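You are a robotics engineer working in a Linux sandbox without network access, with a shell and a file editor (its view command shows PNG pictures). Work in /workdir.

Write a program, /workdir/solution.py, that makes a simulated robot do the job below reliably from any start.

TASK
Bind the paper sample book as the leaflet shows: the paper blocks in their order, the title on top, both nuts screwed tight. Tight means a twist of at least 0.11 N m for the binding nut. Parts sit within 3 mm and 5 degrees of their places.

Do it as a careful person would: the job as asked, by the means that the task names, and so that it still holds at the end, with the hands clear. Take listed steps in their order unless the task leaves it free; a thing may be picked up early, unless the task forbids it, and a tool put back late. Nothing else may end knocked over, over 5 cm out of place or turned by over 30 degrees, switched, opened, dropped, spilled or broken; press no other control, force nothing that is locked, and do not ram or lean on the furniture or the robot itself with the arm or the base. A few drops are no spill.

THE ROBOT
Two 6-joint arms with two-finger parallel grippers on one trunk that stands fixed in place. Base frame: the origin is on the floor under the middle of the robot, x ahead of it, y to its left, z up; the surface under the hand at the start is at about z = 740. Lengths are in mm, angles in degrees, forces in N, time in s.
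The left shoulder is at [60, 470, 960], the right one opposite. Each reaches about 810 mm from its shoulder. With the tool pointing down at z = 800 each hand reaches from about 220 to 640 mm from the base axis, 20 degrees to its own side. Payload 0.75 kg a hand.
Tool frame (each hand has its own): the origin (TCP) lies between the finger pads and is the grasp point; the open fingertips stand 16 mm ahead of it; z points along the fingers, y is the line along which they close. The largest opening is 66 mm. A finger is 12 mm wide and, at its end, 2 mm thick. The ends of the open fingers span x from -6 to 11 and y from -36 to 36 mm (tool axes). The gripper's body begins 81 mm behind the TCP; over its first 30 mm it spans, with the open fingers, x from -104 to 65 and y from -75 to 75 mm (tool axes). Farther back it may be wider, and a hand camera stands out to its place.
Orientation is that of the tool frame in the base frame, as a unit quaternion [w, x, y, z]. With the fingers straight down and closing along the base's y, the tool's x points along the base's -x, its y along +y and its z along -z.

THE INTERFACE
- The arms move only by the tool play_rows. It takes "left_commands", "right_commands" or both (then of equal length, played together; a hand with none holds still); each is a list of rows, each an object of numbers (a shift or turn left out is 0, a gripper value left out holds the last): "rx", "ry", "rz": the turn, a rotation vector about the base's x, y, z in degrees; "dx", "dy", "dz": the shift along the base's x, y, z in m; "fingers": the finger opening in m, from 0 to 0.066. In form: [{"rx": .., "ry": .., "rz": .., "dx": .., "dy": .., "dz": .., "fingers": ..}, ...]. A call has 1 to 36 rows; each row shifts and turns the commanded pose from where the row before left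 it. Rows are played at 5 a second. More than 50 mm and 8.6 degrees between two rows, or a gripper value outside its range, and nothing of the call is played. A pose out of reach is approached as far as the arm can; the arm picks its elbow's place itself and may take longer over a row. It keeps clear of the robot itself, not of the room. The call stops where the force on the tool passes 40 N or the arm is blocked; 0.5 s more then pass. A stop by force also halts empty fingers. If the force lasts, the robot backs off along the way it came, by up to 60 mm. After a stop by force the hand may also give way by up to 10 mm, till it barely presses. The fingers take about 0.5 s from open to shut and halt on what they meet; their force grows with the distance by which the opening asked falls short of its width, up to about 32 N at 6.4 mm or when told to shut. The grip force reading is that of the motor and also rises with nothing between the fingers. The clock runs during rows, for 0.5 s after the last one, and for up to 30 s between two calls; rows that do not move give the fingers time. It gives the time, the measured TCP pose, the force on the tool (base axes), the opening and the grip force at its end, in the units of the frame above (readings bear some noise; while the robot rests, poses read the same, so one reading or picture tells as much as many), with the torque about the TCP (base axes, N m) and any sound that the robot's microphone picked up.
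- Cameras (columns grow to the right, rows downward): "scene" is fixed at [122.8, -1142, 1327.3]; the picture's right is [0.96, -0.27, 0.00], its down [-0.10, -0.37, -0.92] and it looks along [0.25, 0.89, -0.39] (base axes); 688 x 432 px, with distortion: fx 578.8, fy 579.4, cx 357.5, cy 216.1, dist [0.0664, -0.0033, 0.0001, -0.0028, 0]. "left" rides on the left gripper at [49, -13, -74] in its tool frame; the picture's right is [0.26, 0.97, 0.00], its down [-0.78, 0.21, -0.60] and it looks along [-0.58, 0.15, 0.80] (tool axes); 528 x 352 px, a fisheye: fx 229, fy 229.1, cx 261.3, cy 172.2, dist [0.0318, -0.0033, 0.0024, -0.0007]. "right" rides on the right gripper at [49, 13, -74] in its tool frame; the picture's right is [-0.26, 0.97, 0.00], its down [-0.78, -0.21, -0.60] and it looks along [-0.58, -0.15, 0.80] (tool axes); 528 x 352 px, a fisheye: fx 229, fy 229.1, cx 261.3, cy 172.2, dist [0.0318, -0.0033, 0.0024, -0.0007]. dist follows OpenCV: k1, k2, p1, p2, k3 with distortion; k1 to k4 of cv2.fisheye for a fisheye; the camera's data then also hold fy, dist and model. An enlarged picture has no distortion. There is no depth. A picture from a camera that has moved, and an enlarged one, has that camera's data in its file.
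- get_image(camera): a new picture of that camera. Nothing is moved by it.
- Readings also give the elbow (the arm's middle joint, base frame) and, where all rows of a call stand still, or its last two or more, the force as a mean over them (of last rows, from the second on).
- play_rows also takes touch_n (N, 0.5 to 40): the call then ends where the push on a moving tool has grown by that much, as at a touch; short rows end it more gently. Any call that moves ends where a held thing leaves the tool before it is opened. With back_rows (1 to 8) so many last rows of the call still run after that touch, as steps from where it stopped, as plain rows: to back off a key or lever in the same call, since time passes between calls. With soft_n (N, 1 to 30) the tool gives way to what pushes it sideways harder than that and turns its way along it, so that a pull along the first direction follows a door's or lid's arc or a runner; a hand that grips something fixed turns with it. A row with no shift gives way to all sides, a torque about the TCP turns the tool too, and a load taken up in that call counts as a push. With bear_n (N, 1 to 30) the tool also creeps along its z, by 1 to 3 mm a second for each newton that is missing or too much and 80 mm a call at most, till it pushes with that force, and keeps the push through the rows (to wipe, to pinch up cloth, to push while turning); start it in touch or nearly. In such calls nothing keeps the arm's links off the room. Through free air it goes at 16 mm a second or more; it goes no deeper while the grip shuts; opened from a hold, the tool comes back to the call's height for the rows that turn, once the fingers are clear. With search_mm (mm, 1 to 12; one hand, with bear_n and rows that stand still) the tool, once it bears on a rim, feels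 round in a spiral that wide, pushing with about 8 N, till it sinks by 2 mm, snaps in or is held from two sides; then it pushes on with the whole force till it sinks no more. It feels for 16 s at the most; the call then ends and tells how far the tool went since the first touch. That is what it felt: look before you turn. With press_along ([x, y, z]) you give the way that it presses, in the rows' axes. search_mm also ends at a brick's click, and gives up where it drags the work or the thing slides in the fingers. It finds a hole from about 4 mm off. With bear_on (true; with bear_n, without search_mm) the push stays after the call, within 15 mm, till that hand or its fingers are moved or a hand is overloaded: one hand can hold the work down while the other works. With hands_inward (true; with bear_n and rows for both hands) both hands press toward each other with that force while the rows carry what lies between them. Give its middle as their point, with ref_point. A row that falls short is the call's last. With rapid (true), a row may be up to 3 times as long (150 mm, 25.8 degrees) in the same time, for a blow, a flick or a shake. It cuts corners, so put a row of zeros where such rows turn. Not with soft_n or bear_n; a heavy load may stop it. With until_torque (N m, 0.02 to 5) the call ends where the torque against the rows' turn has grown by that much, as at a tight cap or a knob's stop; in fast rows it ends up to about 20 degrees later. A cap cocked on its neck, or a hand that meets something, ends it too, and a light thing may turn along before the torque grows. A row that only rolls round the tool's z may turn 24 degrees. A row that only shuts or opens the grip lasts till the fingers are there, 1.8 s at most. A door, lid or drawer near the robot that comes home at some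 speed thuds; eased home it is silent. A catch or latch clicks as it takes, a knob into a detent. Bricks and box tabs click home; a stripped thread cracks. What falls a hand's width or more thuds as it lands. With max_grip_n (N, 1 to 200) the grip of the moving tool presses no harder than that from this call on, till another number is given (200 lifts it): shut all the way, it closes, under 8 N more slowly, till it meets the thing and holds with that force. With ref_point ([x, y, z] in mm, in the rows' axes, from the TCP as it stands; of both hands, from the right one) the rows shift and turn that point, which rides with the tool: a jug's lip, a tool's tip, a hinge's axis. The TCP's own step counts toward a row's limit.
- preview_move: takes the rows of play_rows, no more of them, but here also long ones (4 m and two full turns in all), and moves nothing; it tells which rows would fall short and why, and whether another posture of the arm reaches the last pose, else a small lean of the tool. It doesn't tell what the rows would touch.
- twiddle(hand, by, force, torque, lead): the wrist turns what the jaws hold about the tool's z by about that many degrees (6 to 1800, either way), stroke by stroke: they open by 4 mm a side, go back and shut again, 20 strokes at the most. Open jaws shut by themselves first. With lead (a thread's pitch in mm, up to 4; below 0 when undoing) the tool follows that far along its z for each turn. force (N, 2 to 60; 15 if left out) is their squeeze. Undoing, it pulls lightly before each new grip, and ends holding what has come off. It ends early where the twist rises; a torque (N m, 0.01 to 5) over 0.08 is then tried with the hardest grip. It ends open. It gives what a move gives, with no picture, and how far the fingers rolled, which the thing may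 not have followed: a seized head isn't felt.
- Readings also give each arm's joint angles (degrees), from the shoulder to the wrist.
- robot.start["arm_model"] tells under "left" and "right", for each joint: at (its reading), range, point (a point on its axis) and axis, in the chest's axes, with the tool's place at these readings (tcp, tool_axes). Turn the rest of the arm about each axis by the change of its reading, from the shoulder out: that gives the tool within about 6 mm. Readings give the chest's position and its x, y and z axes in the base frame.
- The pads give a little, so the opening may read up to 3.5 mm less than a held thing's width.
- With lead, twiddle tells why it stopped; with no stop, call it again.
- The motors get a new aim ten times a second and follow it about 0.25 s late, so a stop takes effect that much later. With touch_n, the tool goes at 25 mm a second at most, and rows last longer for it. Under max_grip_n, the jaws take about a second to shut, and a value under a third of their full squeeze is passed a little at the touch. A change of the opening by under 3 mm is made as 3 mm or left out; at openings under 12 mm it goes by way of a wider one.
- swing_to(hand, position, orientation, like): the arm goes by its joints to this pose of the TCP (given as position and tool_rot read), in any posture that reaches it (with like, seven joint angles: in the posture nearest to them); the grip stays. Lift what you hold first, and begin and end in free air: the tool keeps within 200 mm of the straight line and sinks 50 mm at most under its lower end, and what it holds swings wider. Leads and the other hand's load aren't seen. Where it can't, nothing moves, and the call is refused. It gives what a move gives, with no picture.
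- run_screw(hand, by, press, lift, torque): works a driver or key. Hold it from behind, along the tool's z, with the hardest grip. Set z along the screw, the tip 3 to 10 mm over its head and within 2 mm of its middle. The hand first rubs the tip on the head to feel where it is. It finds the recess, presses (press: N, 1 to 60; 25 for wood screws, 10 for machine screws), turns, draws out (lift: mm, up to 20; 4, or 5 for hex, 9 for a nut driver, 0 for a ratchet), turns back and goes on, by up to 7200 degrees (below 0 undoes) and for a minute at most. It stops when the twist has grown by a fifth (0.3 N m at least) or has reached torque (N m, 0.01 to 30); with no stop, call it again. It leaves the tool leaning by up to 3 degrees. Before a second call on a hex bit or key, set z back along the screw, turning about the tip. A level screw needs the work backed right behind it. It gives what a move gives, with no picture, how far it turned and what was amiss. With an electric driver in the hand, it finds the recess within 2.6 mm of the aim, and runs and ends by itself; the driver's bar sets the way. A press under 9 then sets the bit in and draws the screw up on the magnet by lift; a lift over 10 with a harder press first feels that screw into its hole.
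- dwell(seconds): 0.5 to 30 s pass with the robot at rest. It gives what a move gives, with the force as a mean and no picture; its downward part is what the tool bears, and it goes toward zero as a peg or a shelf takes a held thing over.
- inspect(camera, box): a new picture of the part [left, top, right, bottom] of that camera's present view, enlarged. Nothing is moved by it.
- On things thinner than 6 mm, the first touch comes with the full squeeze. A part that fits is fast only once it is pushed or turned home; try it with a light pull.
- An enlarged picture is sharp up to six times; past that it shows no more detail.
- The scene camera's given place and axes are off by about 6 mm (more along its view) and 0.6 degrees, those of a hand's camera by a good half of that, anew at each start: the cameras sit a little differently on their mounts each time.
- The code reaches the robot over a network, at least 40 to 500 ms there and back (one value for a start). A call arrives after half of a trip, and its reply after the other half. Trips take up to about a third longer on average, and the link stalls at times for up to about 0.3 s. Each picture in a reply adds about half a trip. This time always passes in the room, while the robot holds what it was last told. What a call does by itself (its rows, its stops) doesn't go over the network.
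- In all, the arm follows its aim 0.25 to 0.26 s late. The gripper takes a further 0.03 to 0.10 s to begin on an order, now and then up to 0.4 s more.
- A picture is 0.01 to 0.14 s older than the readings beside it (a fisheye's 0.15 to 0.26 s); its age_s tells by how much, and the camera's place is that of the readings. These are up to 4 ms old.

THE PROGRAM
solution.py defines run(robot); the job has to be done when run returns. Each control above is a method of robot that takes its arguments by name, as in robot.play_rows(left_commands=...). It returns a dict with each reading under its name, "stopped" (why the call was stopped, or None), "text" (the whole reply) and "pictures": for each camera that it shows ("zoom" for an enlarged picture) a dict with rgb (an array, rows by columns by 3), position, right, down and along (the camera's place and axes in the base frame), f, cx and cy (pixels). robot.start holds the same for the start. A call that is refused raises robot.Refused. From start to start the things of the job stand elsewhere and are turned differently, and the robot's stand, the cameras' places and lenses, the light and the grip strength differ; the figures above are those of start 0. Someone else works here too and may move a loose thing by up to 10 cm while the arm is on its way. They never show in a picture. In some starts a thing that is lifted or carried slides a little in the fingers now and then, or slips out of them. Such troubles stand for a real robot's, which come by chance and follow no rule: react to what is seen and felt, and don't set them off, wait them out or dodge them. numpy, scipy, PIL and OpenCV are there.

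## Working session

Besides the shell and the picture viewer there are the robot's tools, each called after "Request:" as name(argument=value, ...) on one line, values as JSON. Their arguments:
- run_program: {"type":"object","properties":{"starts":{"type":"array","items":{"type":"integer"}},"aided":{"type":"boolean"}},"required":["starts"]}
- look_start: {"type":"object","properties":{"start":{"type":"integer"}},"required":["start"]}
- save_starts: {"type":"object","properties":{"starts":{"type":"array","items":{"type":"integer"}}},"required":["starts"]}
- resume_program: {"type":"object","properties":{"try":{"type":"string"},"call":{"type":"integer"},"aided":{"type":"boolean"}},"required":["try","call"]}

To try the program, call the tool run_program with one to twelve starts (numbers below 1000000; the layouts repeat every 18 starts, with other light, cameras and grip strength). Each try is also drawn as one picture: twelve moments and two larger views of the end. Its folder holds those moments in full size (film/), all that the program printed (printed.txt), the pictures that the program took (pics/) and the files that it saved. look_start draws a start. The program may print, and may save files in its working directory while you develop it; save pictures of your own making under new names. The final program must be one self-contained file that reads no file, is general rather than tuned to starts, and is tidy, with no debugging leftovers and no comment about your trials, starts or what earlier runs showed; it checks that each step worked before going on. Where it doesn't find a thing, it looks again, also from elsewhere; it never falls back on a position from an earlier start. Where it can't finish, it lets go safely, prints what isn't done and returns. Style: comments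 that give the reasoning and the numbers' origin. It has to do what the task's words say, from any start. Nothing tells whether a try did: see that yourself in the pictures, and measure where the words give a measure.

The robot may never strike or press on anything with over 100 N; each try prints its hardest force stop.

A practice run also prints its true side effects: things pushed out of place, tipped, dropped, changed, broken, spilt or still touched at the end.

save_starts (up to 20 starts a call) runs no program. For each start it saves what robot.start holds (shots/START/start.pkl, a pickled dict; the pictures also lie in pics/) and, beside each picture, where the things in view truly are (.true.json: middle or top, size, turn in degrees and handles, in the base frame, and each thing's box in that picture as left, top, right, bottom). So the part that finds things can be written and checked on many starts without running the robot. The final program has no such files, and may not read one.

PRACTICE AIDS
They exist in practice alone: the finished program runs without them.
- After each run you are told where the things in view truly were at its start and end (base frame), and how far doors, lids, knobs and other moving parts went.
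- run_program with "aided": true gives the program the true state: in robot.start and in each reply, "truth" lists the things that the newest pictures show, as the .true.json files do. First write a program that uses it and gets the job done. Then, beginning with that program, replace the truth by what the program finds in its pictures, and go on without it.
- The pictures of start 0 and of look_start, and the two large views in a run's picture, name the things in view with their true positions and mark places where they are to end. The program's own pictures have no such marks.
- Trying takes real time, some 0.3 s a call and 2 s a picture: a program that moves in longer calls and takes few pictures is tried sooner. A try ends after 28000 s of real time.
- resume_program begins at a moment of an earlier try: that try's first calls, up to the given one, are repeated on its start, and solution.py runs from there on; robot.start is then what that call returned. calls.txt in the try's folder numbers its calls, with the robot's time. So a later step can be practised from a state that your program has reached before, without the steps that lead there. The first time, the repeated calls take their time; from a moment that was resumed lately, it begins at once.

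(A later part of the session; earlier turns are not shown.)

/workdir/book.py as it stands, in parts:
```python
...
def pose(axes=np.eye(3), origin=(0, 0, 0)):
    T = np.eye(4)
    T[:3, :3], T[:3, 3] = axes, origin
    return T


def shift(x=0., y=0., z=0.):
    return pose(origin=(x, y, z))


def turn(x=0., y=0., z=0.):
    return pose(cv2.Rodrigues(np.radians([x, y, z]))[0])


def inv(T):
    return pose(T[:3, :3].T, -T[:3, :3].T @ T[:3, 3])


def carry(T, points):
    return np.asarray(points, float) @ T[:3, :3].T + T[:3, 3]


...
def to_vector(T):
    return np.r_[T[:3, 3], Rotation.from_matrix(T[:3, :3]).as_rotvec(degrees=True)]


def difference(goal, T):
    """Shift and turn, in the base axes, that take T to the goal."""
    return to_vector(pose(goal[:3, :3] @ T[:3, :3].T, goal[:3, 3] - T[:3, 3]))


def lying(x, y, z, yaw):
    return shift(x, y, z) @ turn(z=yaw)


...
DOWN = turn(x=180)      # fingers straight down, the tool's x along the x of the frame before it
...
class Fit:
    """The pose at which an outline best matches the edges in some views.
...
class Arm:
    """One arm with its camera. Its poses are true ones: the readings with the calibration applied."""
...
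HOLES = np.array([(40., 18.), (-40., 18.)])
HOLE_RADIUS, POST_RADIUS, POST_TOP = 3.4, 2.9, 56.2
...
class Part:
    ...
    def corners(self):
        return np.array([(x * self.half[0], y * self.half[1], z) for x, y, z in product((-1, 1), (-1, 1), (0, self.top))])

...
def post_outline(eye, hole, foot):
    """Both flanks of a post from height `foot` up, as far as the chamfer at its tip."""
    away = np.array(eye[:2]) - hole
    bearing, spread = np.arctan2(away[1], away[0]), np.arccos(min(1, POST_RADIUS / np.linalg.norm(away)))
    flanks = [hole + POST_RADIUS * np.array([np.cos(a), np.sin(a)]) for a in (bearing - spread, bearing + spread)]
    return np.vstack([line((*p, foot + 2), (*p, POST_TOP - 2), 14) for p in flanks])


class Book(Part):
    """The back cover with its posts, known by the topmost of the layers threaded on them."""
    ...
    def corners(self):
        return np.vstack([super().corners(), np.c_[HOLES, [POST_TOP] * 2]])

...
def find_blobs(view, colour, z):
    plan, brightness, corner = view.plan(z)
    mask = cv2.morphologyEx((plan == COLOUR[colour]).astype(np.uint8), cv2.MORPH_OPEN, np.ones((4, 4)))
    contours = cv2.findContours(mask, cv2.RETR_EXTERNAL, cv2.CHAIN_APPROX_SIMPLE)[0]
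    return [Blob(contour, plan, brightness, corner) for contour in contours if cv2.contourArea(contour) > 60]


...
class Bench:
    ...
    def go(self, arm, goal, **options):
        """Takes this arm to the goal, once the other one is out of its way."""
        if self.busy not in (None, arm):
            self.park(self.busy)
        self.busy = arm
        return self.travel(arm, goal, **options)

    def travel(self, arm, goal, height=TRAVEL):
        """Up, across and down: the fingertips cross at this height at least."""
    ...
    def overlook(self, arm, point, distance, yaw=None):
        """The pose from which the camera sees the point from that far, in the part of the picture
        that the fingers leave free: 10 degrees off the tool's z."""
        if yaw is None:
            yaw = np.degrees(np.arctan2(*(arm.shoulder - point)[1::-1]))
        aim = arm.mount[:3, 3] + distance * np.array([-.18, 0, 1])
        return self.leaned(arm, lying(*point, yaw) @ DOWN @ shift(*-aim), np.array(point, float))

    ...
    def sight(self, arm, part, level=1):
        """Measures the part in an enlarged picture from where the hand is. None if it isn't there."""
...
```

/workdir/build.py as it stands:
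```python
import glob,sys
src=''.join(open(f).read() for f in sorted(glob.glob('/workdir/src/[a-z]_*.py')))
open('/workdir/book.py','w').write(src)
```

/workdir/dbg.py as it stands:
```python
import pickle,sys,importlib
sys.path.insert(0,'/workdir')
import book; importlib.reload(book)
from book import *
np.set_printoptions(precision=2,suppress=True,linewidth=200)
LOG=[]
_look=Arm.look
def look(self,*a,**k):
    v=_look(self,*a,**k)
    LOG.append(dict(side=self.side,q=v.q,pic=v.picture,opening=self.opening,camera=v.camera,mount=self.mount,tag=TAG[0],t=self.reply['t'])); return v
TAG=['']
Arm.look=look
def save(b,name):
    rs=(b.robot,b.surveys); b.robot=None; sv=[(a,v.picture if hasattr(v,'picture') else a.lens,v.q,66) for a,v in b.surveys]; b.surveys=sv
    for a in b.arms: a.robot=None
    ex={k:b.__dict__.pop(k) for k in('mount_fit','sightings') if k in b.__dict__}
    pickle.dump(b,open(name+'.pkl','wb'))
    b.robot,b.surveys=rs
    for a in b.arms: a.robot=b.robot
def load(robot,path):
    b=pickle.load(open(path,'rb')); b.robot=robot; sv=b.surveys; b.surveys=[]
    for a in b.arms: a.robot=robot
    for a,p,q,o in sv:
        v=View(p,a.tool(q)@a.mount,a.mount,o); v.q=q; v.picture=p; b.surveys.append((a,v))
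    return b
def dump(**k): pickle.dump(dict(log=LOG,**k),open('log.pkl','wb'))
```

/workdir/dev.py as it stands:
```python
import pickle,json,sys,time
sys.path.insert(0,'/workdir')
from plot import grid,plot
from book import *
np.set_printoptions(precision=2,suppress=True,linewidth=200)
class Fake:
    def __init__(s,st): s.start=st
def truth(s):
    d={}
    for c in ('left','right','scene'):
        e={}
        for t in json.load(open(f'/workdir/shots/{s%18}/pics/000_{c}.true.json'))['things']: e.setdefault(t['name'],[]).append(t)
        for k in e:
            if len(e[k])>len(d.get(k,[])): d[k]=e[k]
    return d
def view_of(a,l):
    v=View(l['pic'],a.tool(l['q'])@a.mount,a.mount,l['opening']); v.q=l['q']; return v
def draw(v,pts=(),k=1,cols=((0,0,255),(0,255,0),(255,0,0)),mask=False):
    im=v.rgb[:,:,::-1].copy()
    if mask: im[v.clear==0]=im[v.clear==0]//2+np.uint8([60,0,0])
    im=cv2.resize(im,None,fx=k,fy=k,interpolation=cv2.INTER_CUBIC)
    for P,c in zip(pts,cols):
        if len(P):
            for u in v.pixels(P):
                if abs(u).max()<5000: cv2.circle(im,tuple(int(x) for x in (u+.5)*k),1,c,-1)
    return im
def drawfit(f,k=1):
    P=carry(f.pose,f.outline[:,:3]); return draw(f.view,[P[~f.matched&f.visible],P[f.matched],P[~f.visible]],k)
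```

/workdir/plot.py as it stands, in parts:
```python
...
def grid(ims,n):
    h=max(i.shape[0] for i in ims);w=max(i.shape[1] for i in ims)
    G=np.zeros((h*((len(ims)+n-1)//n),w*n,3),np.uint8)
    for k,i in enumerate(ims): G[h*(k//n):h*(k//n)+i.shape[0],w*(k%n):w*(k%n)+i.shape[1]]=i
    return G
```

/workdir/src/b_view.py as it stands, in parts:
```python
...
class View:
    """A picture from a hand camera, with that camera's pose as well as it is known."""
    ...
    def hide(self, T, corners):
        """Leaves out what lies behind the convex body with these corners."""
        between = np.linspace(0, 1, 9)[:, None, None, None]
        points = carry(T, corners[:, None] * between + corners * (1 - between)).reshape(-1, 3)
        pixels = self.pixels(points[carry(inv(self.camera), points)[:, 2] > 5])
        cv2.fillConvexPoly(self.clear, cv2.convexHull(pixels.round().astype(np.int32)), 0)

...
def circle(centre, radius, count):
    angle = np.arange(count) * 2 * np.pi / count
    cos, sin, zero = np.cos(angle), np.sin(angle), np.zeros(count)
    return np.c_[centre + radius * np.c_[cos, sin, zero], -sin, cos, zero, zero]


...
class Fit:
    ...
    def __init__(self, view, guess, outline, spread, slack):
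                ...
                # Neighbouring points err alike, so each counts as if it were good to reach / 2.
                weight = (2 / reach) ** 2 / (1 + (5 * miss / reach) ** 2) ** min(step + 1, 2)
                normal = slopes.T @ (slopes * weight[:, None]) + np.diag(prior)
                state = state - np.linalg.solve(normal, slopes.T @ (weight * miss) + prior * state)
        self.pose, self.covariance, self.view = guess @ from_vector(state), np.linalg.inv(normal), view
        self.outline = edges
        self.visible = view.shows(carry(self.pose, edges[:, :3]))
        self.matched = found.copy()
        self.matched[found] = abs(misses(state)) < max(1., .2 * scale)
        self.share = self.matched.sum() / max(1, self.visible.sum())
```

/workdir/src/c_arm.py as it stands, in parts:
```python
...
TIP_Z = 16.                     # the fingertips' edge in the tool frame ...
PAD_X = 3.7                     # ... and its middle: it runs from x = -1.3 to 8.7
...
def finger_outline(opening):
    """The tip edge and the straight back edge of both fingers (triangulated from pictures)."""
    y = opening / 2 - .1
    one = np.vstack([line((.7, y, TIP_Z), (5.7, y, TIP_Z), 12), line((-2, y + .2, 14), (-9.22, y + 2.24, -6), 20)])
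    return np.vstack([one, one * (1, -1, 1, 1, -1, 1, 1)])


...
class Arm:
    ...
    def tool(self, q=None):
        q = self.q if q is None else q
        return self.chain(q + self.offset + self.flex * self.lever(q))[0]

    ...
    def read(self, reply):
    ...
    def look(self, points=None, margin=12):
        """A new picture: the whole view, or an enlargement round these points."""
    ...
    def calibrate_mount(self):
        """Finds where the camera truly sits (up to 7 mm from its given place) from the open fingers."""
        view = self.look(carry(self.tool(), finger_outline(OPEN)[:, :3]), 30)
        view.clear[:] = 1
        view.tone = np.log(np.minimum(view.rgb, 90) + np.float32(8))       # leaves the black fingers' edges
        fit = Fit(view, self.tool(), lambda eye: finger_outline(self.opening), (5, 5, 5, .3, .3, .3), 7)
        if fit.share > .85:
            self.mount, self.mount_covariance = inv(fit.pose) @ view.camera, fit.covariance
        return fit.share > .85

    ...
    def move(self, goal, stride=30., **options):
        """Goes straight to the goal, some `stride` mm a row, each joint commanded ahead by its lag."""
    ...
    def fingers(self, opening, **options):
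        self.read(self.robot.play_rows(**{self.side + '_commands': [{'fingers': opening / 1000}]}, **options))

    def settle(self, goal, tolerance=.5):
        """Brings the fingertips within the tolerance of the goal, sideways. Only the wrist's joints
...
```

Request:
run_program(starts=[4,11])

```text
start 4: the program ran to its end; ended at 91 s after 51 calls; force stops 0; side effects: none; picture: runs/011_start4/film.png
truly, at the start (base frame, mm): back cover middle [412.0, 30.0, 768.0], turned -102.0 degrees; blue paper block middle [399.0, -279.0, 760.0], turned -90.0 degrees; green paper block middle [305.0, 299.0, 760.0], turned -84.0 degrees; yellow paper block middle [494.0, 320.0, 760.0], turned -87.0 degrees; pink paper block middle [304.0, -281.0, 760.0], turned -90.0 degrees; white paper block middle [399.0, 309.0, 760.0], turned -84.0 degrees; front cover middle [494.0, -277.0, 757.0], turned -92.0 degrees; binding nut middle [479.0, 193.0, 753.0], turned 4.0 degrees; binding nut middle [330.0, -154.0, 753.0], turned 28.0 degrees; cover board middle [389.0, -269.0, 748.0], turned -89.0 degrees; paper board middle [390.0, 298.0, 748.0], turned -84.0 degrees; sample book leaflet middle [701.0, -46.0, 873.0], turned -82.0 degrees
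truly, at the end (base frame, mm): back cover middle [412.0, 30.0, 768.0], turned -102.0 degrees; blue paper block middle [399.0, -279.0, 760.0], turned -90.0 degrees; green paper block middle [305.0, 299.0, 760.0], turned -84.0 degrees; yellow paper block middle [494.0, 320.0, 760.0], turned -87.0 degrees; pink paper block middle [304.0, -281.0, 760.0], turned -90.0 degrees; white paper block middle [399.0, 309.0, 760.0], turned -84.0 degrees; front cover middle [494.0, -277.0, 757.0], turned -92.0 degrees; binding nut middle [479.0, 193.0, 753.0], turned 4.0 degrees; binding nut middle [330.0, -154.0, 753.0], turned 28.0 degrees; cover board middle [389.0, -269.0, 748.0], turned -89.0 degrees; paper board middle [390.0, 298.0, 748.0], turned -84.0 degrees; sample book leaflet middle [701.0, -46.0, 873.0], turned -82.0 degrees
left 12 off [ 0.19  0.22 -2.01 -0.21  3.08] flex [-0.02 -0.35 -0.02  0.09] mount [-1.95  1.68 -1.44 -0.3  -0.01 -0.14] res [0.77 1.01 0.96 2.12 2.29 0.28]
right 12 off [ 0.39 -0.4  -3.87 -1.29 -0.72] flex [-0.15  0.06  0.02 -0.02] mount [ 2.25 -2.3   2.25  0.29 -0.15 -0.17] res [1.66 1.1  0.95 1.61 0.95 0.21]
[('bl', 408, -289, 756, -91), ('gr', 307, 303, 756, -84), ('ye', 496, 326, 756, -86), ('pi', 313, -289, 756, -91), ('wh', 402, 314, 756, -83), ('fr', 503, -290, 756, -93)]

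start 11: the program crashed; ended at 101 s after 55 calls; force stops 0; side effects: none; picture: runs/011_start11/film.png
truly, at the start (base frame, mm): back cover middle [544.0, 170.0, 768.0], turned 121.0 degrees; blue paper block middle [547.0, -208.0, 760.0], turned -86.0 degrees; green paper block middle [432.0, 447.0, 760.0], turned -91.0 degrees; yellow paper block middle [622.0, 446.0, 760.0], turned -94.0 degrees; pink paper block middle [452.0, -217.0, 760.0], turned -86.0 degrees; white paper block middle [527.0, 446.0, 760.0], turned -90.0 degrees; front cover middle [642.0, -199.0, 757.0], turned -88.0 degrees; binding nut middle [638.0, 325.0, 753.0], turned -2.0 degrees; binding nut middle [544.0, -91.0, 753.0], turned 151.0 degrees; paper board middle [517.0, 436.0, 748.0], turned -90.0 degrees; cover board middle [536.0, -199.0, 748.0], turned -85.0 degrees
truly, at the end (base frame, mm): back cover middle [544.0, 170.0, 768.0], turned 121.0 degrees; blue paper block middle [547.0, -208.0, 760.0], turned -86.0 degrees; green paper block middle [432.0, 447.0, 760.0], turned -91.0 degrees; yellow paper block middle [622.0, 446.0, 760.0], turned -94.0 degrees; pink paper block middle [452.0, -217.0, 760.0], turned -86.0 degrees; white paper block middle [527.0, 446.0, 760.0], turned -90.0 degrees; front cover middle [642.0, -199.0, 757.0], turned -88.0 degrees; binding nut middle [638.0, 325.0, 753.0], turned -2.0 degrees; binding nut middle [544.0, -91.0, 753.0], turned 151.0 degrees; cover board middle [536.0, -199.0, 748.0], turned -85.0 degrees; paper board middle [517.0, 436.0, 748.0], turned -90.0 degrees; sample book leaflet middle [845.0, 17.0, 873.0], turned -95.0 degrees
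left 13 off [-0.04  0.31 -2.12  1.06 -0.47] flex [ 0.09 -0.31  0.    0.09] mount [-1.08 -1.44  0.82 -0.36  0.12  0.2 ] res [0.72 0.33 1.14 2.22 1.41 0.29]
Traceback (most recent call last):
  File "solution.py", line 9, in run
    r=b.calibrate(a); print(a.side,len(r),'off',a.offset[1:],'flex',a.flex[1:5],'mount',to_vector(inv(a.given_mount)@a.mount),'res',abs(r).max(0))
  File "/workdir/book.py", line 725, in calibrate
    raise Trouble(f'the {arm.side} camera cannot be calibrated')
book.Trouble: the right camera cannot be calibrated
```

```bash
cd /workdir && cat > d5.py <<'E'
from dev import *
ims=[]
def test(a,l,tag):
    out=[]
    for mode in('dark','tone'):
        v=View(l['pic'],a.tool(l['q'])@a.given_mount,a.given_mount,66); v.clear[:]=1
        if mode=='dark': v.tone=np.log(np.minimum(v.rgb,90)+np.float32(8))
        f=Fit(v,a.tool(l['q']),lambda e:finger_outline(l['opening']),(5,5,5,.3,.3,.3),7)
        out.append('%.2f %s'%(f.share,to_vector(inv(a.given_mount)@inv(f.pose)@v.camera)[:3].round(1)))
        if f.share<.85 and len(ims)<3: ims.append(drawfit(f))
    print(tag,a.side,*out)
for s in(1,9,11,13):
    D=pickle.load(open(f'runs/009_start{s}/log.pkl','rb'))
    for l in D['log']:
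        if l['k']=='f' and l['opening']>60: test(Arm(Fake(D['start']),l['side']),l,s)
D=pickle.load(open(f'runs/011_start11/log.pkl','rb'))
for l in D['log']:
    if abs(l['pic']['f']-475.2)<1 and l['side']=='right': test(Arm(Fake(D['start']),l['side']),l,'x')
print([(l['side'][0],round(l['pic']['f'])) for l in D['log']][-16:])
if ims: cv2.imwrite('view/a.png',grid(ims,3))
E
OMP_NUM_THREADS=1 timeout 100 python d5.py
```

```text
1 left 0.97 [ 0.9 -4.8 -4.6] 0.78 [ 0.6 -1.9 -7.6]
1 right 1.00 [ 0.4 -1.7 -2.1] 1.00 [ 0.4 -1.7 -2.1]
9 left 0.98 [ 2.6 -2.  -2.2] 0.98 [ 2.6 -2.  -2.2]
9 right 1.00 [0.9 2.  3.9] 1.00 [0.9 2.  3.9]
11 left 1.00 [-0.9 -1.2  0.8] 1.00 [-0.9 -1.2  0.8]
11 right 0.73 [ 1.  -1.5  5.6] 0.73 [ 1.  -1.5  5.6]
13 left 1.00 [ 1.1  0.9 -6.2] 1.00 [ 1.1  0.9 -6.2]
13 right 0.97 [ 0.1 -0.3 -2.5] 0.97 [ 0.1 -0.3 -2.5]
[('l', 566), ('l', 612), ('l', 493), ('r', 471), ('r', 399), ('r', 706), ('r', 471), ('r', 410), ('r', 471), ('r', 468), ('r', 615), ('r', 471), ('r', 618), ('r', 471), ('r', 607), ('r', 510)]
```

View /workdir/view/a.png

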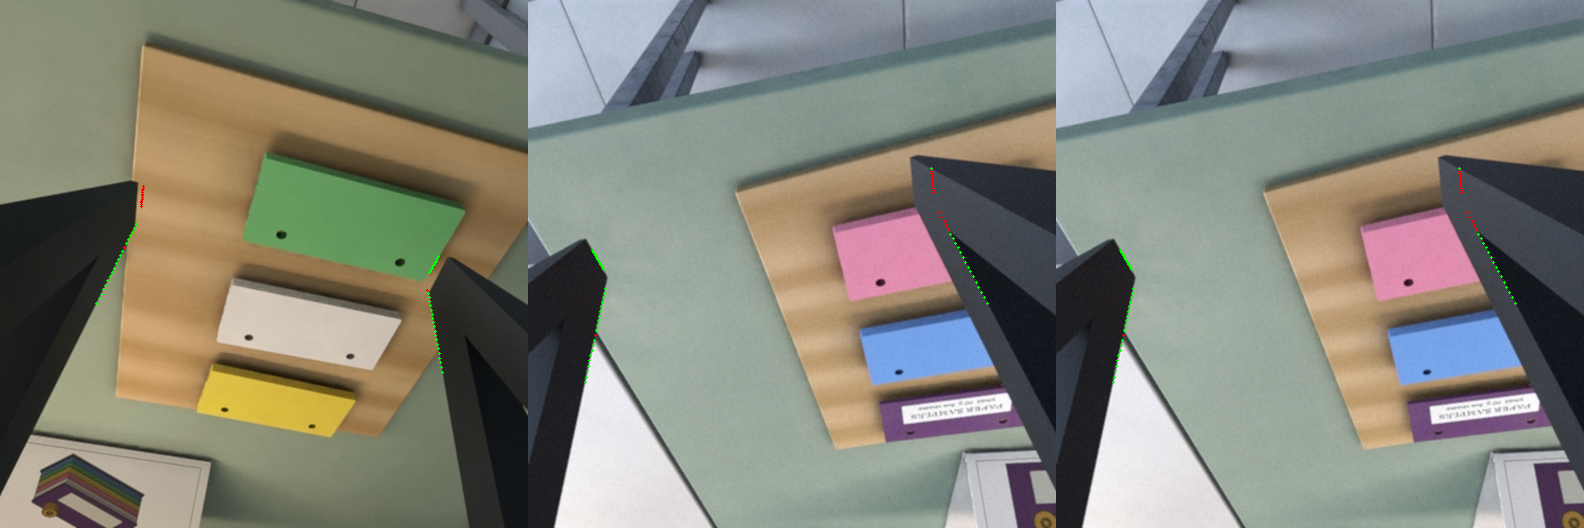

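```bash
cd /workdir && python - <<'E'
s=open('src/c_arm.py').read()
a=s.index("        view.tone = np.log(np.minimum"); b=s.index("        if fit.share > .85:")
s=s[:a]+'''        outline = finger_outline(self.opening)
        fit = max((Fit(view, self.tool() @ shift(*start), lambda eye: outline, (9, 9, 9, .3, .3, .3), 3)
                   for start in product((-4, 0, 4), repeat=3)), key=lambda fit: fit.share)
'''+s[b:].replace("fit.share > .85","fit.share > .9")
open('src/c_arm.py','w').write(s)
s=open('d5.py').read()
s=s.replace("for mode in('dark','tone'):","for mode in('tone',):").replace("f=Fit(v,a.tool(l['q']),lambda e:finger_outline(l['opening']),(5,5,5,.3,.3,.3),7)","F=sorted([Fit(v,a.tool(l['q'])@shift(*st),lambda e:finger_outline(l['opening']),(9,9,9,.3,.3,.3),3) for st in product((-4,0,4),repeat=3)],key=lambda f:-f.share); f=F[0]; out.append(sum(g.share>.9 for g in F))").replace("475.2","471")
open('d5.py','w').write(s)
E
python build.py; time OMP_NUM_THREADS=1 timeout 200 python d5.py | head -14; tail -3 runs/011_start4/calls.txt
cat > solution.py <<'E'
import sys; sys.path.insert(0,'/workdir')
from dbg import *
def run(robot):
  try:
    b=load(robot,'/workdir/runs/011_start4/cal.pkl'); L,R=b.arms; bk=b.book
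    for a in b.arms: a.read(robot.start)
    # back cover: look, grip by a post, lift, turn
    TAG[0]='book'
    b.go(R,b.overlook(R,carry(bk.pose,(0,5,20)),230,90)); f=b.sight(R,bk); print('book',f.share,to_vector(bk.pose))
    P=carry(bk.pose,(40,18,POST_TOP-22)); G=lying(*P,90)@DOWN@shift(-PAD_X,0,-TIP_Z)
    b.go(R,shift(z=40)@G); R.fingers(30); R.settle(shift(z=40)@G,1); R.move(G); print('miss',difference(G,R.tool()))
    R.look(); R.fingers(0); print('grip',R.opening,R.reply['right_gripper_force']); rel=inv(R.tool())@bk.pose
    TAG[0]='held'; R.look()
    print(R.move(shift(z=15)@R.tool())); R.look(); robot.get_image(camera='scene')
    goal=lying(370,10,bk.pose[2,3]+15,-90)@inv(rel); print(R.move(goal)); R.look()
    goal=lying(370,10,bk.pose[2,3]+15,-150)@inv(rel); print(R.move(goal)); R.look()
    robot.inspect(camera='scene',box=[280,170,420,300])
    goal=lying(370,10,bk.pose[2,3]+15,-90)@inv(rel); print(R.move(goal))
    print(R.move(shift(z=-15)@goal)); R.fingers(40); R.move(shift(z=40)@goal); R.fingers(66)
    bk.pose=shift(z=-15)@goal@rel; TAG[0]='book2'
    b.go(R,b.overlook(R,carry(bk.pose,(0,5,20)),230,90)); f=b.sight(R,bk); print('book',f.share,to_vector(bk.pose))
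    # blue
    p=b.layers[0]; TAG[0]='blue'
    grip=shift(z=3)@turn(z=180)@DOWN@shift(-PAD_X,0,-TIP_Z)
    b.go(R,shift(z=45)@p.pose@grip); f=b.sight(R,p); print('blue',f.share,to_vector(p.pose))
    R.move(shift(z=15)@p.pose@grip); R.settle(shift(z=15)@p.pose@grip,1); R.move(p.pose@grip); print('miss',difference(p.pose@grip,R.tool()))
    R.fingers(0); print('grip',R.opening,R.reply['right_gripper_force'])
    def inhand():
        p.pose=R.tool()@inv(grip); v=R.look(carry(p.pose,p.corners()*(1.1,1.3,1)))
        f=Fit(v,p.pose,p.outline,(6,3,4,5,8,3),4); print('inhand %.2f %.2f'%(f.share,f.visible.mean()),to_vector(inv(p.pose)@f.pose)); return inv(f.pose)@R.tool()
    TAG[0]='inhand'; inhand(); R.move(shift(z=25)@R.tool()); inhand()
    T=bk.pose@shift(15,-20,POST_TOP+8)
    b.travel(R,T@grip,825); grip=inhand()
    TAG[0]='tips'
    for off in((-15,-20,8),(0,-17,4),(-15,-22,4),(0,0,4)):
        T=bk.pose@shift(*off[:2],POST_TOP+off[2]); R.move(T@grip); R.settle(T@grip)
        tips=carry(bk.pose,np.c_[HOLES,[POST_TOP]*2]); R.look(tips,20)
        for t in tips: R.look(t[None],22)
    b.grip=grip
    robot.dwell(seconds=.5); save(b,'over')
  finally: dump(start=robot.start)
E
```

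```text
1 left 3 0.97 [ 0.9 -4.8 -4.6]
1 right 8 1.00 [ 0.4 -1.7 -2.1]
9 left 7 0.98 [ 2.6 -2.  -2.2]
9 right 8 1.00 [0.9 2.  3.9]
11 left 9 1.00 [-0.9 -1.2  0.8]
11 right 8 0.98 [ 2.9 -1.1 -0.2]
13 left 8 1.00 [ 1.1  0.9 -6.2]
13 right 8 0.97 [ 0.1 -0.3 -2.5]
x right 10 1.00 [ 2.9 -1.1 -0.1]
x right 11 0.98 [ 2.9 -1.1 -0.1]
x right 9 1.00 [ 2.9 -1.1 -0.1]
x right 11 1.00 [ 2.9 -1.1 -0.1]
x right 10 1.00 [ 2.9 -1.1 -0.1]
[('l', 566), ('l', 612), ('l', 493), ('r', 471), ('r', 399), ('r', 706), ('r', 471), ('r', 410), ('r', 471), ('r', 468), ('r', 615), ('r', 471), ('r', 618), ('r', 471), ('r', 607), ('r', 510)]
49 86.6 s inspect
50 86.9 s inspect
51 91.2 s dwell
real	0m6.046s
user	0m5.764s
sys	0m0.127s
```

Request:
resume_program(try="011_start4", call=51)

```text
start 4: the program crashed; ended at 103 s after 3 calls; force stops 0; side effects: none; picture: runs/012_start4/film.png
truly, at the start (base frame, mm): back cover middle [412.0, 30.0, 768.0], turned -102.0 degrees; blue paper block middle [399.0, -279.0, 760.0], turned -90.0 degrees; green paper block middle [305.0, 299.0, 760.0], turned -84.0 degrees; yellow paper block middle [494.0, 320.0, 760.0], turned -87.0 degrees; pink paper block middle [304.0, -281.0, 760.0], turned -90.0 degrees; white paper block middle [399.0, 309.0, 760.0], turned -84.0 degrees; front cover middle [494.0, -277.0, 757.0], turned -92.0 degrees; binding nut middle [479.0, 193.0, 753.0], turned 4.0 degrees; binding nut middle [330.0, -154.0, 753.0], turned 28.0 degrees; cover board middle [389.0, -269.0, 748.0], turned -89.0 degrees; paper board middle [390.0, 298.0, 748.0], turned -84.0 degrees; sample book leaflet middle [701.0, -46.0, 873.0], turned -82.0 degrees
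truly, at the end (base frame, mm): back cover middle [412.0, 30.0, 768.0], turned -102.0 degrees; blue paper block middle [399.0, -279.0, 760.0], turned -90.0 degrees; green paper block middle [305.0, 299.0, 760.0], turned -84.0 degrees; yellow paper block middle [494.0, 320.0, 760.0], turned -87.0 degrees; pink paper block middle [304.0, -281.0, 760.0], turned -90.0 degrees; white paper block middle [399.0, 309.0, 760.0], turned -84.0 degrees; front cover middle [494.0, -277.0, 757.0], turned -92.0 degrees; binding nut middle [479.0, 193.0, 753.0], turned 4.0 degrees; binding nut middle [330.0, -154.0, 753.0], turned 28.0 degrees; paper board middle [390.0, 298.0, 748.0], turned -84.0 degrees; cover board middle [389.0, -269.0, 748.0], turned -89.0 degrees; sample book leaflet middle [701.0, -46.0, 873.0], turned -82.0 degrees
Traceback (most recent call last):
  File "solution.py", line 9, in run
    b.go(R,b.overlook(R,carry(bk.pose,(0,5,20)),230,90)); f=b.sight(R,bk); print('book',f.share,to_vector(bk.pose))
                                                                                        ^^^^^^^
AttributeError: 'NoneType' object has no attribute 'share'
```

```bash
cd /workdir && cat > d6.py <<'E'
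from dev import *
D=pickle.load(open('runs/012_start4/log.pkl','rb')); l=D['log'][-1]
v=View(l['pic'],l['camera'],l['mount'],l['opening']); p=Book()
B=find_blobs(v,p.colour,743); b=max(B,key=lambda b:b.area); print(b.__dict__)
fs=[Fit(v,lying(*b.centre,740,b.yaw+fl),p.outline,(8,8,8,1,1,5),5) for fl in(0,180)]
print([(f.share,f.visible.mean()) for f in fs]); f=max(fs,key=lambda f:f.share); print(to_vector(f.pose))
cv2.imwrite('view/a.png',np.hstack([draw(v,k=2),drawfit(f,2)])[100:950])
E
OMP_NUM_THREADS=1 timeout 100 python d6.py
```

```text
{'centre': array([428.82,  20.96]), 'length': 127.83069610595703, 'width': 60.55360794067383, 'yaw': 76.55138397216797, 'area': 7864, 'white': np.float64(0.017675483214649033), 'whole': np.True_, 'grounded': np.float64(0.9939320388349514), 'contrast': np.float64(0.4396028358167642)}
[(np.float64(0.39893617021276595), np.float64(1.0)), (np.float64(0.7606382978723404), np.float64(1.0))]
[ 427.7    20.13  742.21    0.23    0.43 -103.36]
```

View /workdir/view/a.png

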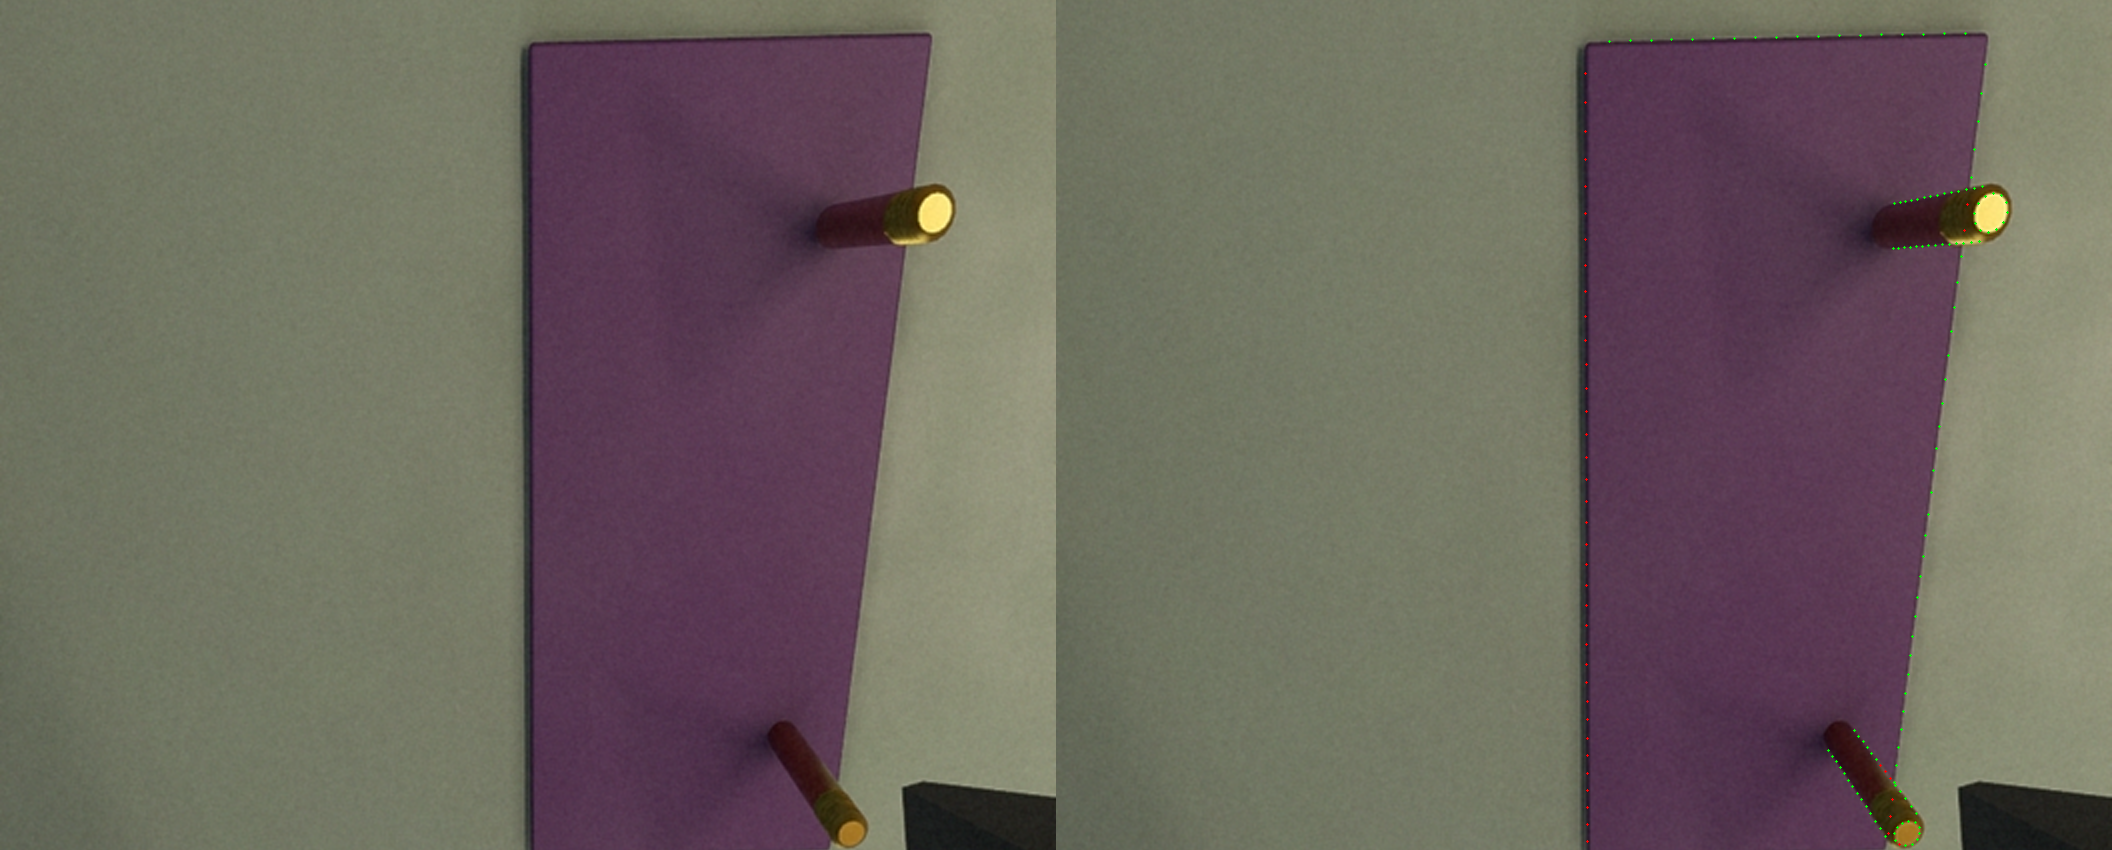

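```bash
cd /workdir && sed -i 's/abs(misses(state)) < max(1., .2 \* scale)/abs(misses(state)) < max(1.2, .55 * scale)     # edges are bevelled/' src/b_view.py && python build.py
```

```text
(no output)
```

Request:
resume_program(try="011_start4", call=51)

```text
start 4: the program ran to its end; ended at 199 s after 76 calls; force stops 0; side effects: book blue is still touched; picture: runs/013_start4/film.png
truly, at the start (base frame, mm): back cover middle [412.0, 30.0, 768.0], turned -102.0 degrees; blue paper block middle [399.0, -279.0, 760.0], turned -90.0 degrees; green paper block middle [305.0, 299.0, 760.0], turned -84.0 degrees; yellow paper block middle [494.0, 320.0, 760.0], turned -87.0 degrees; pink paper block middle [304.0, -281.0, 760.0], turned -90.0 degrees; white paper block middle [399.0, 309.0, 760.0], turned -84.0 degrees; front cover middle [494.0, -277.0, 757.0], turned -92.0 degrees; binding nut middle [479.0, 193.0, 753.0], turned 4.0 degrees; binding nut middle [330.0, -154.0, 753.0], turned 28.0 degrees; cover board middle [389.0, -269.0, 748.0], turned -89.0 degrees; paper board middle [390.0, 298.0, 748.0], turned -84.0 degrees; sample book leaflet middle [701.0, -46.0, 873.0], turned -82.0 degrees
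truly, at the end (base frame, mm): back cover middle [358.0, 20.0, 768.0], turned -89.0 degrees; blue paper block middle [358.0, 18.0, 805.0], turned -88.0 degrees; green paper block middle [305.0, 299.0, 760.0], turned -84.0 degrees; yellow paper block middle [494.0, 320.0, 760.0], turned -87.0 degrees; pink paper block middle [304.0, -281.0, 760.0], turned -90.0 degrees; white paper block middle [399.0, 309.0, 760.0], turned -84.0 degrees; front cover middle [494.0, -277.0, 757.0], turned -92.0 degrees; binding nut middle [479.0, 193.0, 753.0], turned 4.0 degrees; binding nut middle [330.0, -154.0, 753.0], turned 28.0 degrees; paper board middle [390.0, 298.0, 748.0], turned -84.0 degrees; cover board middle [389.0, -269.0, 748.0], turned -89.0 degrees; sample book leaflet middle [701.0, -46.0, 873.0], turned -82.0 degrees
book 0.8351063829787234 [ 427.89   20.39  742.42    0.26    0.45 -103.36]
miss [-0.56  0.41 -0.12  0.05 -0.27  0.15]
grip 4.4 33.0
None
None
None
None
None
book 0.8563829787234043 [373.86  11.28 741.92   0.33   0.35 -90.02]
blue 1.0 [ 408.3  -289.36  756.22    0.16    0.35  -90.95]
miss [ 0.82 -0.57 -1.4   0.2  -0.3   0.05]
grip 56.9 32.9
inhand 1.00 0.90 [ 1.12 -0.37 -0.94 -0.22 -0.13  0.02]
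inhand 1.00 0.90 [ 1.01 -0.44 -0.91 -0.28 -0.17 -0.07]
inhand 1.00 0.90 [ 1.26 -0.38 -1.22 -0.25 -0.16 -0.01]
```

```bash
cd /workdir && cat >> dev.py <<'E'
def sheet(ims,n,size=400):
    out=[]
    for i in ims:
        k=size/max(i.shape[:2]); i=cv2.resize(i,None,fx=k,fy=k,interpolation=cv2.INTER_AREA); out.append(np.pad(i,((0,size-i.shape[0]),(0,size-i.shape[1]),(0,0))))
    cv2.imwrite('/workdir/view/a.png',grid(out,n))
def V(l):
    v=View(l['pic'],l['camera'],l['mount'],l['opening']); v.q=l['q']; return v
E
cat > d7.py <<'E'
from dev import *
import glob
L=pickle.load(open('runs/013_start4/log.pkl','rb'))['log']
print([(l['tag'],round(l['pic']['f'])) for l in L])
z=[f for f in sorted(glob.glob('runs/013_start4/pics/*zoom.png')) if 'scene' in open(f[:-3]+'json').read()]
ims=[draw(V(l)) for l in L if l['tag']=='held'][1:4:2]+[cv2.imread(f) for f in z[:1]]+[draw(V(l)) for l in L if l['tag']=='inhand'][-1:]
ims=ims[:3] if len(ims)>3 else ims
T=[draw(V(l)) for l in L if l['tag']=='tips']
sheet(ims+T[:3]+T[3:6]+T[9:12],4,380)
E
OMP_NUM_THREADS=1 timeout 100 python d7.py
```

```text
[('book', 655), ('book', 229), ('held', 229), ('held', 229), ('held', 229), ('held', 229), ('book2', 631), ('blue', 416), ('inhand', 320), ('inhand', 320), ('inhand', 320), ('tips', 589), ('tips', 1970), ('tips', 1892), ('tips', 501), ('tips', 1970), ('tips', 1614), ('tips', 582), ('tips', 1970), ('tips', 1867), ('tips', 535), ('tips', 1970), ('tips', 1845)]
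```

View /workdir/view/a.png

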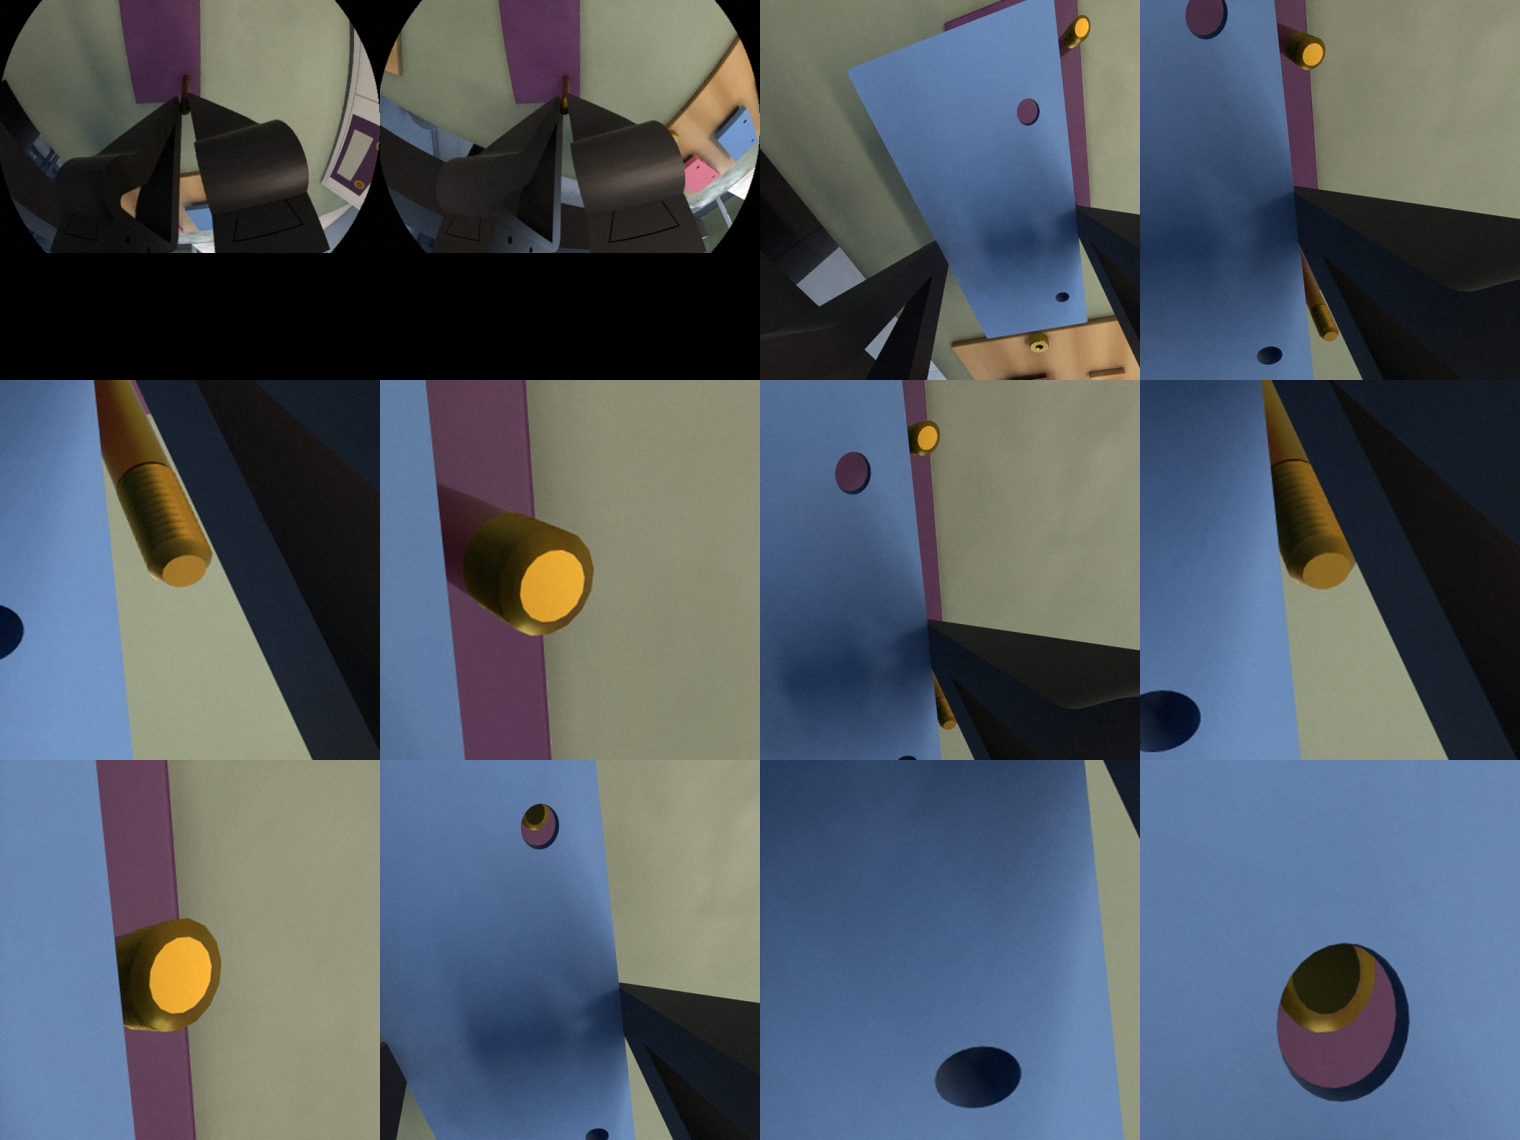

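```bash
cd /workdir
cat > d8.py <<'E'
from dev import *
import dbg
L=[l for l in pickle.load(open('runs/013_start4/log.pkl','rb'))['log'] if l['tag']=='tips']
b=pickle.load(open('runs/013_start4/over.pkl','rb')); R=b.arms[1]; bk=b.book; p=b.layers[0]
def tips(eye): return np.vstack([post_outline(eye,h,POST_TOP-16) for h in HOLES]+[circle((*h,POST_TOP),2,24) for h in HOLES])
ims=[]
for i in(0,3,6):
    v=V(L[i]); held=R.tool(v.q)@inv(b.grip)
    f0=Fit(v,held,p.outline,(2,2,1,1,1,1),1.5); print('  held %.2f %.2f'%(f0.share,f0.visible.mean()),to_vector(inv(held)@f0.pose))
    v.hide(held,p.corners())
    C=bk.pose@shift(0,18,POST_TOP)
    f=Fit(v,bk.pose,tips,(5,5,2,.3,.3,2),3); print('%.2f %.2f'%(f.share,f.visible.mean()),to_vector(inv(C)@f.pose@shift(0,18,POST_TOP)),np.sqrt(np.diag(f.covariance)))
    ims.append(drawfit(f))
v=V(L[11]); f=Fit(v,bk.pose,lambda e:circle((-40,18,POST_TOP),2,24),(3,3,.01,.01,.01,.01),1.5); print(f.share,to_vector(inv(bk.pose)@f.pose))
held=R.tool(v.q)@inv(b.grip); print('held in book',to_vector(inv(bk.pose)@held))
g=Fit(v,held,lambda e:circle((-40,18,8),3.4,24),(3,3,.01,.01,.01,.01),1); print(g.share,to_vector(inv(held)@g.pose))
ims.append(drawfit(f)); sheet(ims,4,528)
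E
OMP_NUM_THREADS=1 timeout 100 python d8.py
```

```text
  held 1.00 0.36 [0.05 0.03 0.2  0.12 0.3  0.08]
1.00 0.76 [-0.21 -0.43  0.21 -0.03  0.02  0.  ] [0.32 0.26 0.32 0.27 0.26 0.09]
  held 1.00 0.30 [-0.05  0.02  0.26  0.09  0.46  0.11]
1.00 0.64 [-0.05 -0.17  0.28  0.02  0.13  0.06] [0.2  0.3  0.24 0.29 0.22 0.11]
  held 1.00 0.37 [0.04 0.05 0.2  0.12 0.33 0.08]
1.00 0.69 [-0.09 -0.17  0.4  -0.03  0.02  0.04] [0.31 0.26 0.42 0.26 0.25 0.1 ]
0.75 [ 0.88  0.22  0.   -0.    0.   -0.  ]
held in book [ 1.91 -0.06 61.26  0.06 -0.82  0.22]
0.9583333333333334 [ 0.07  0.08 -0.   -0.   -0.   -0.  ]
```

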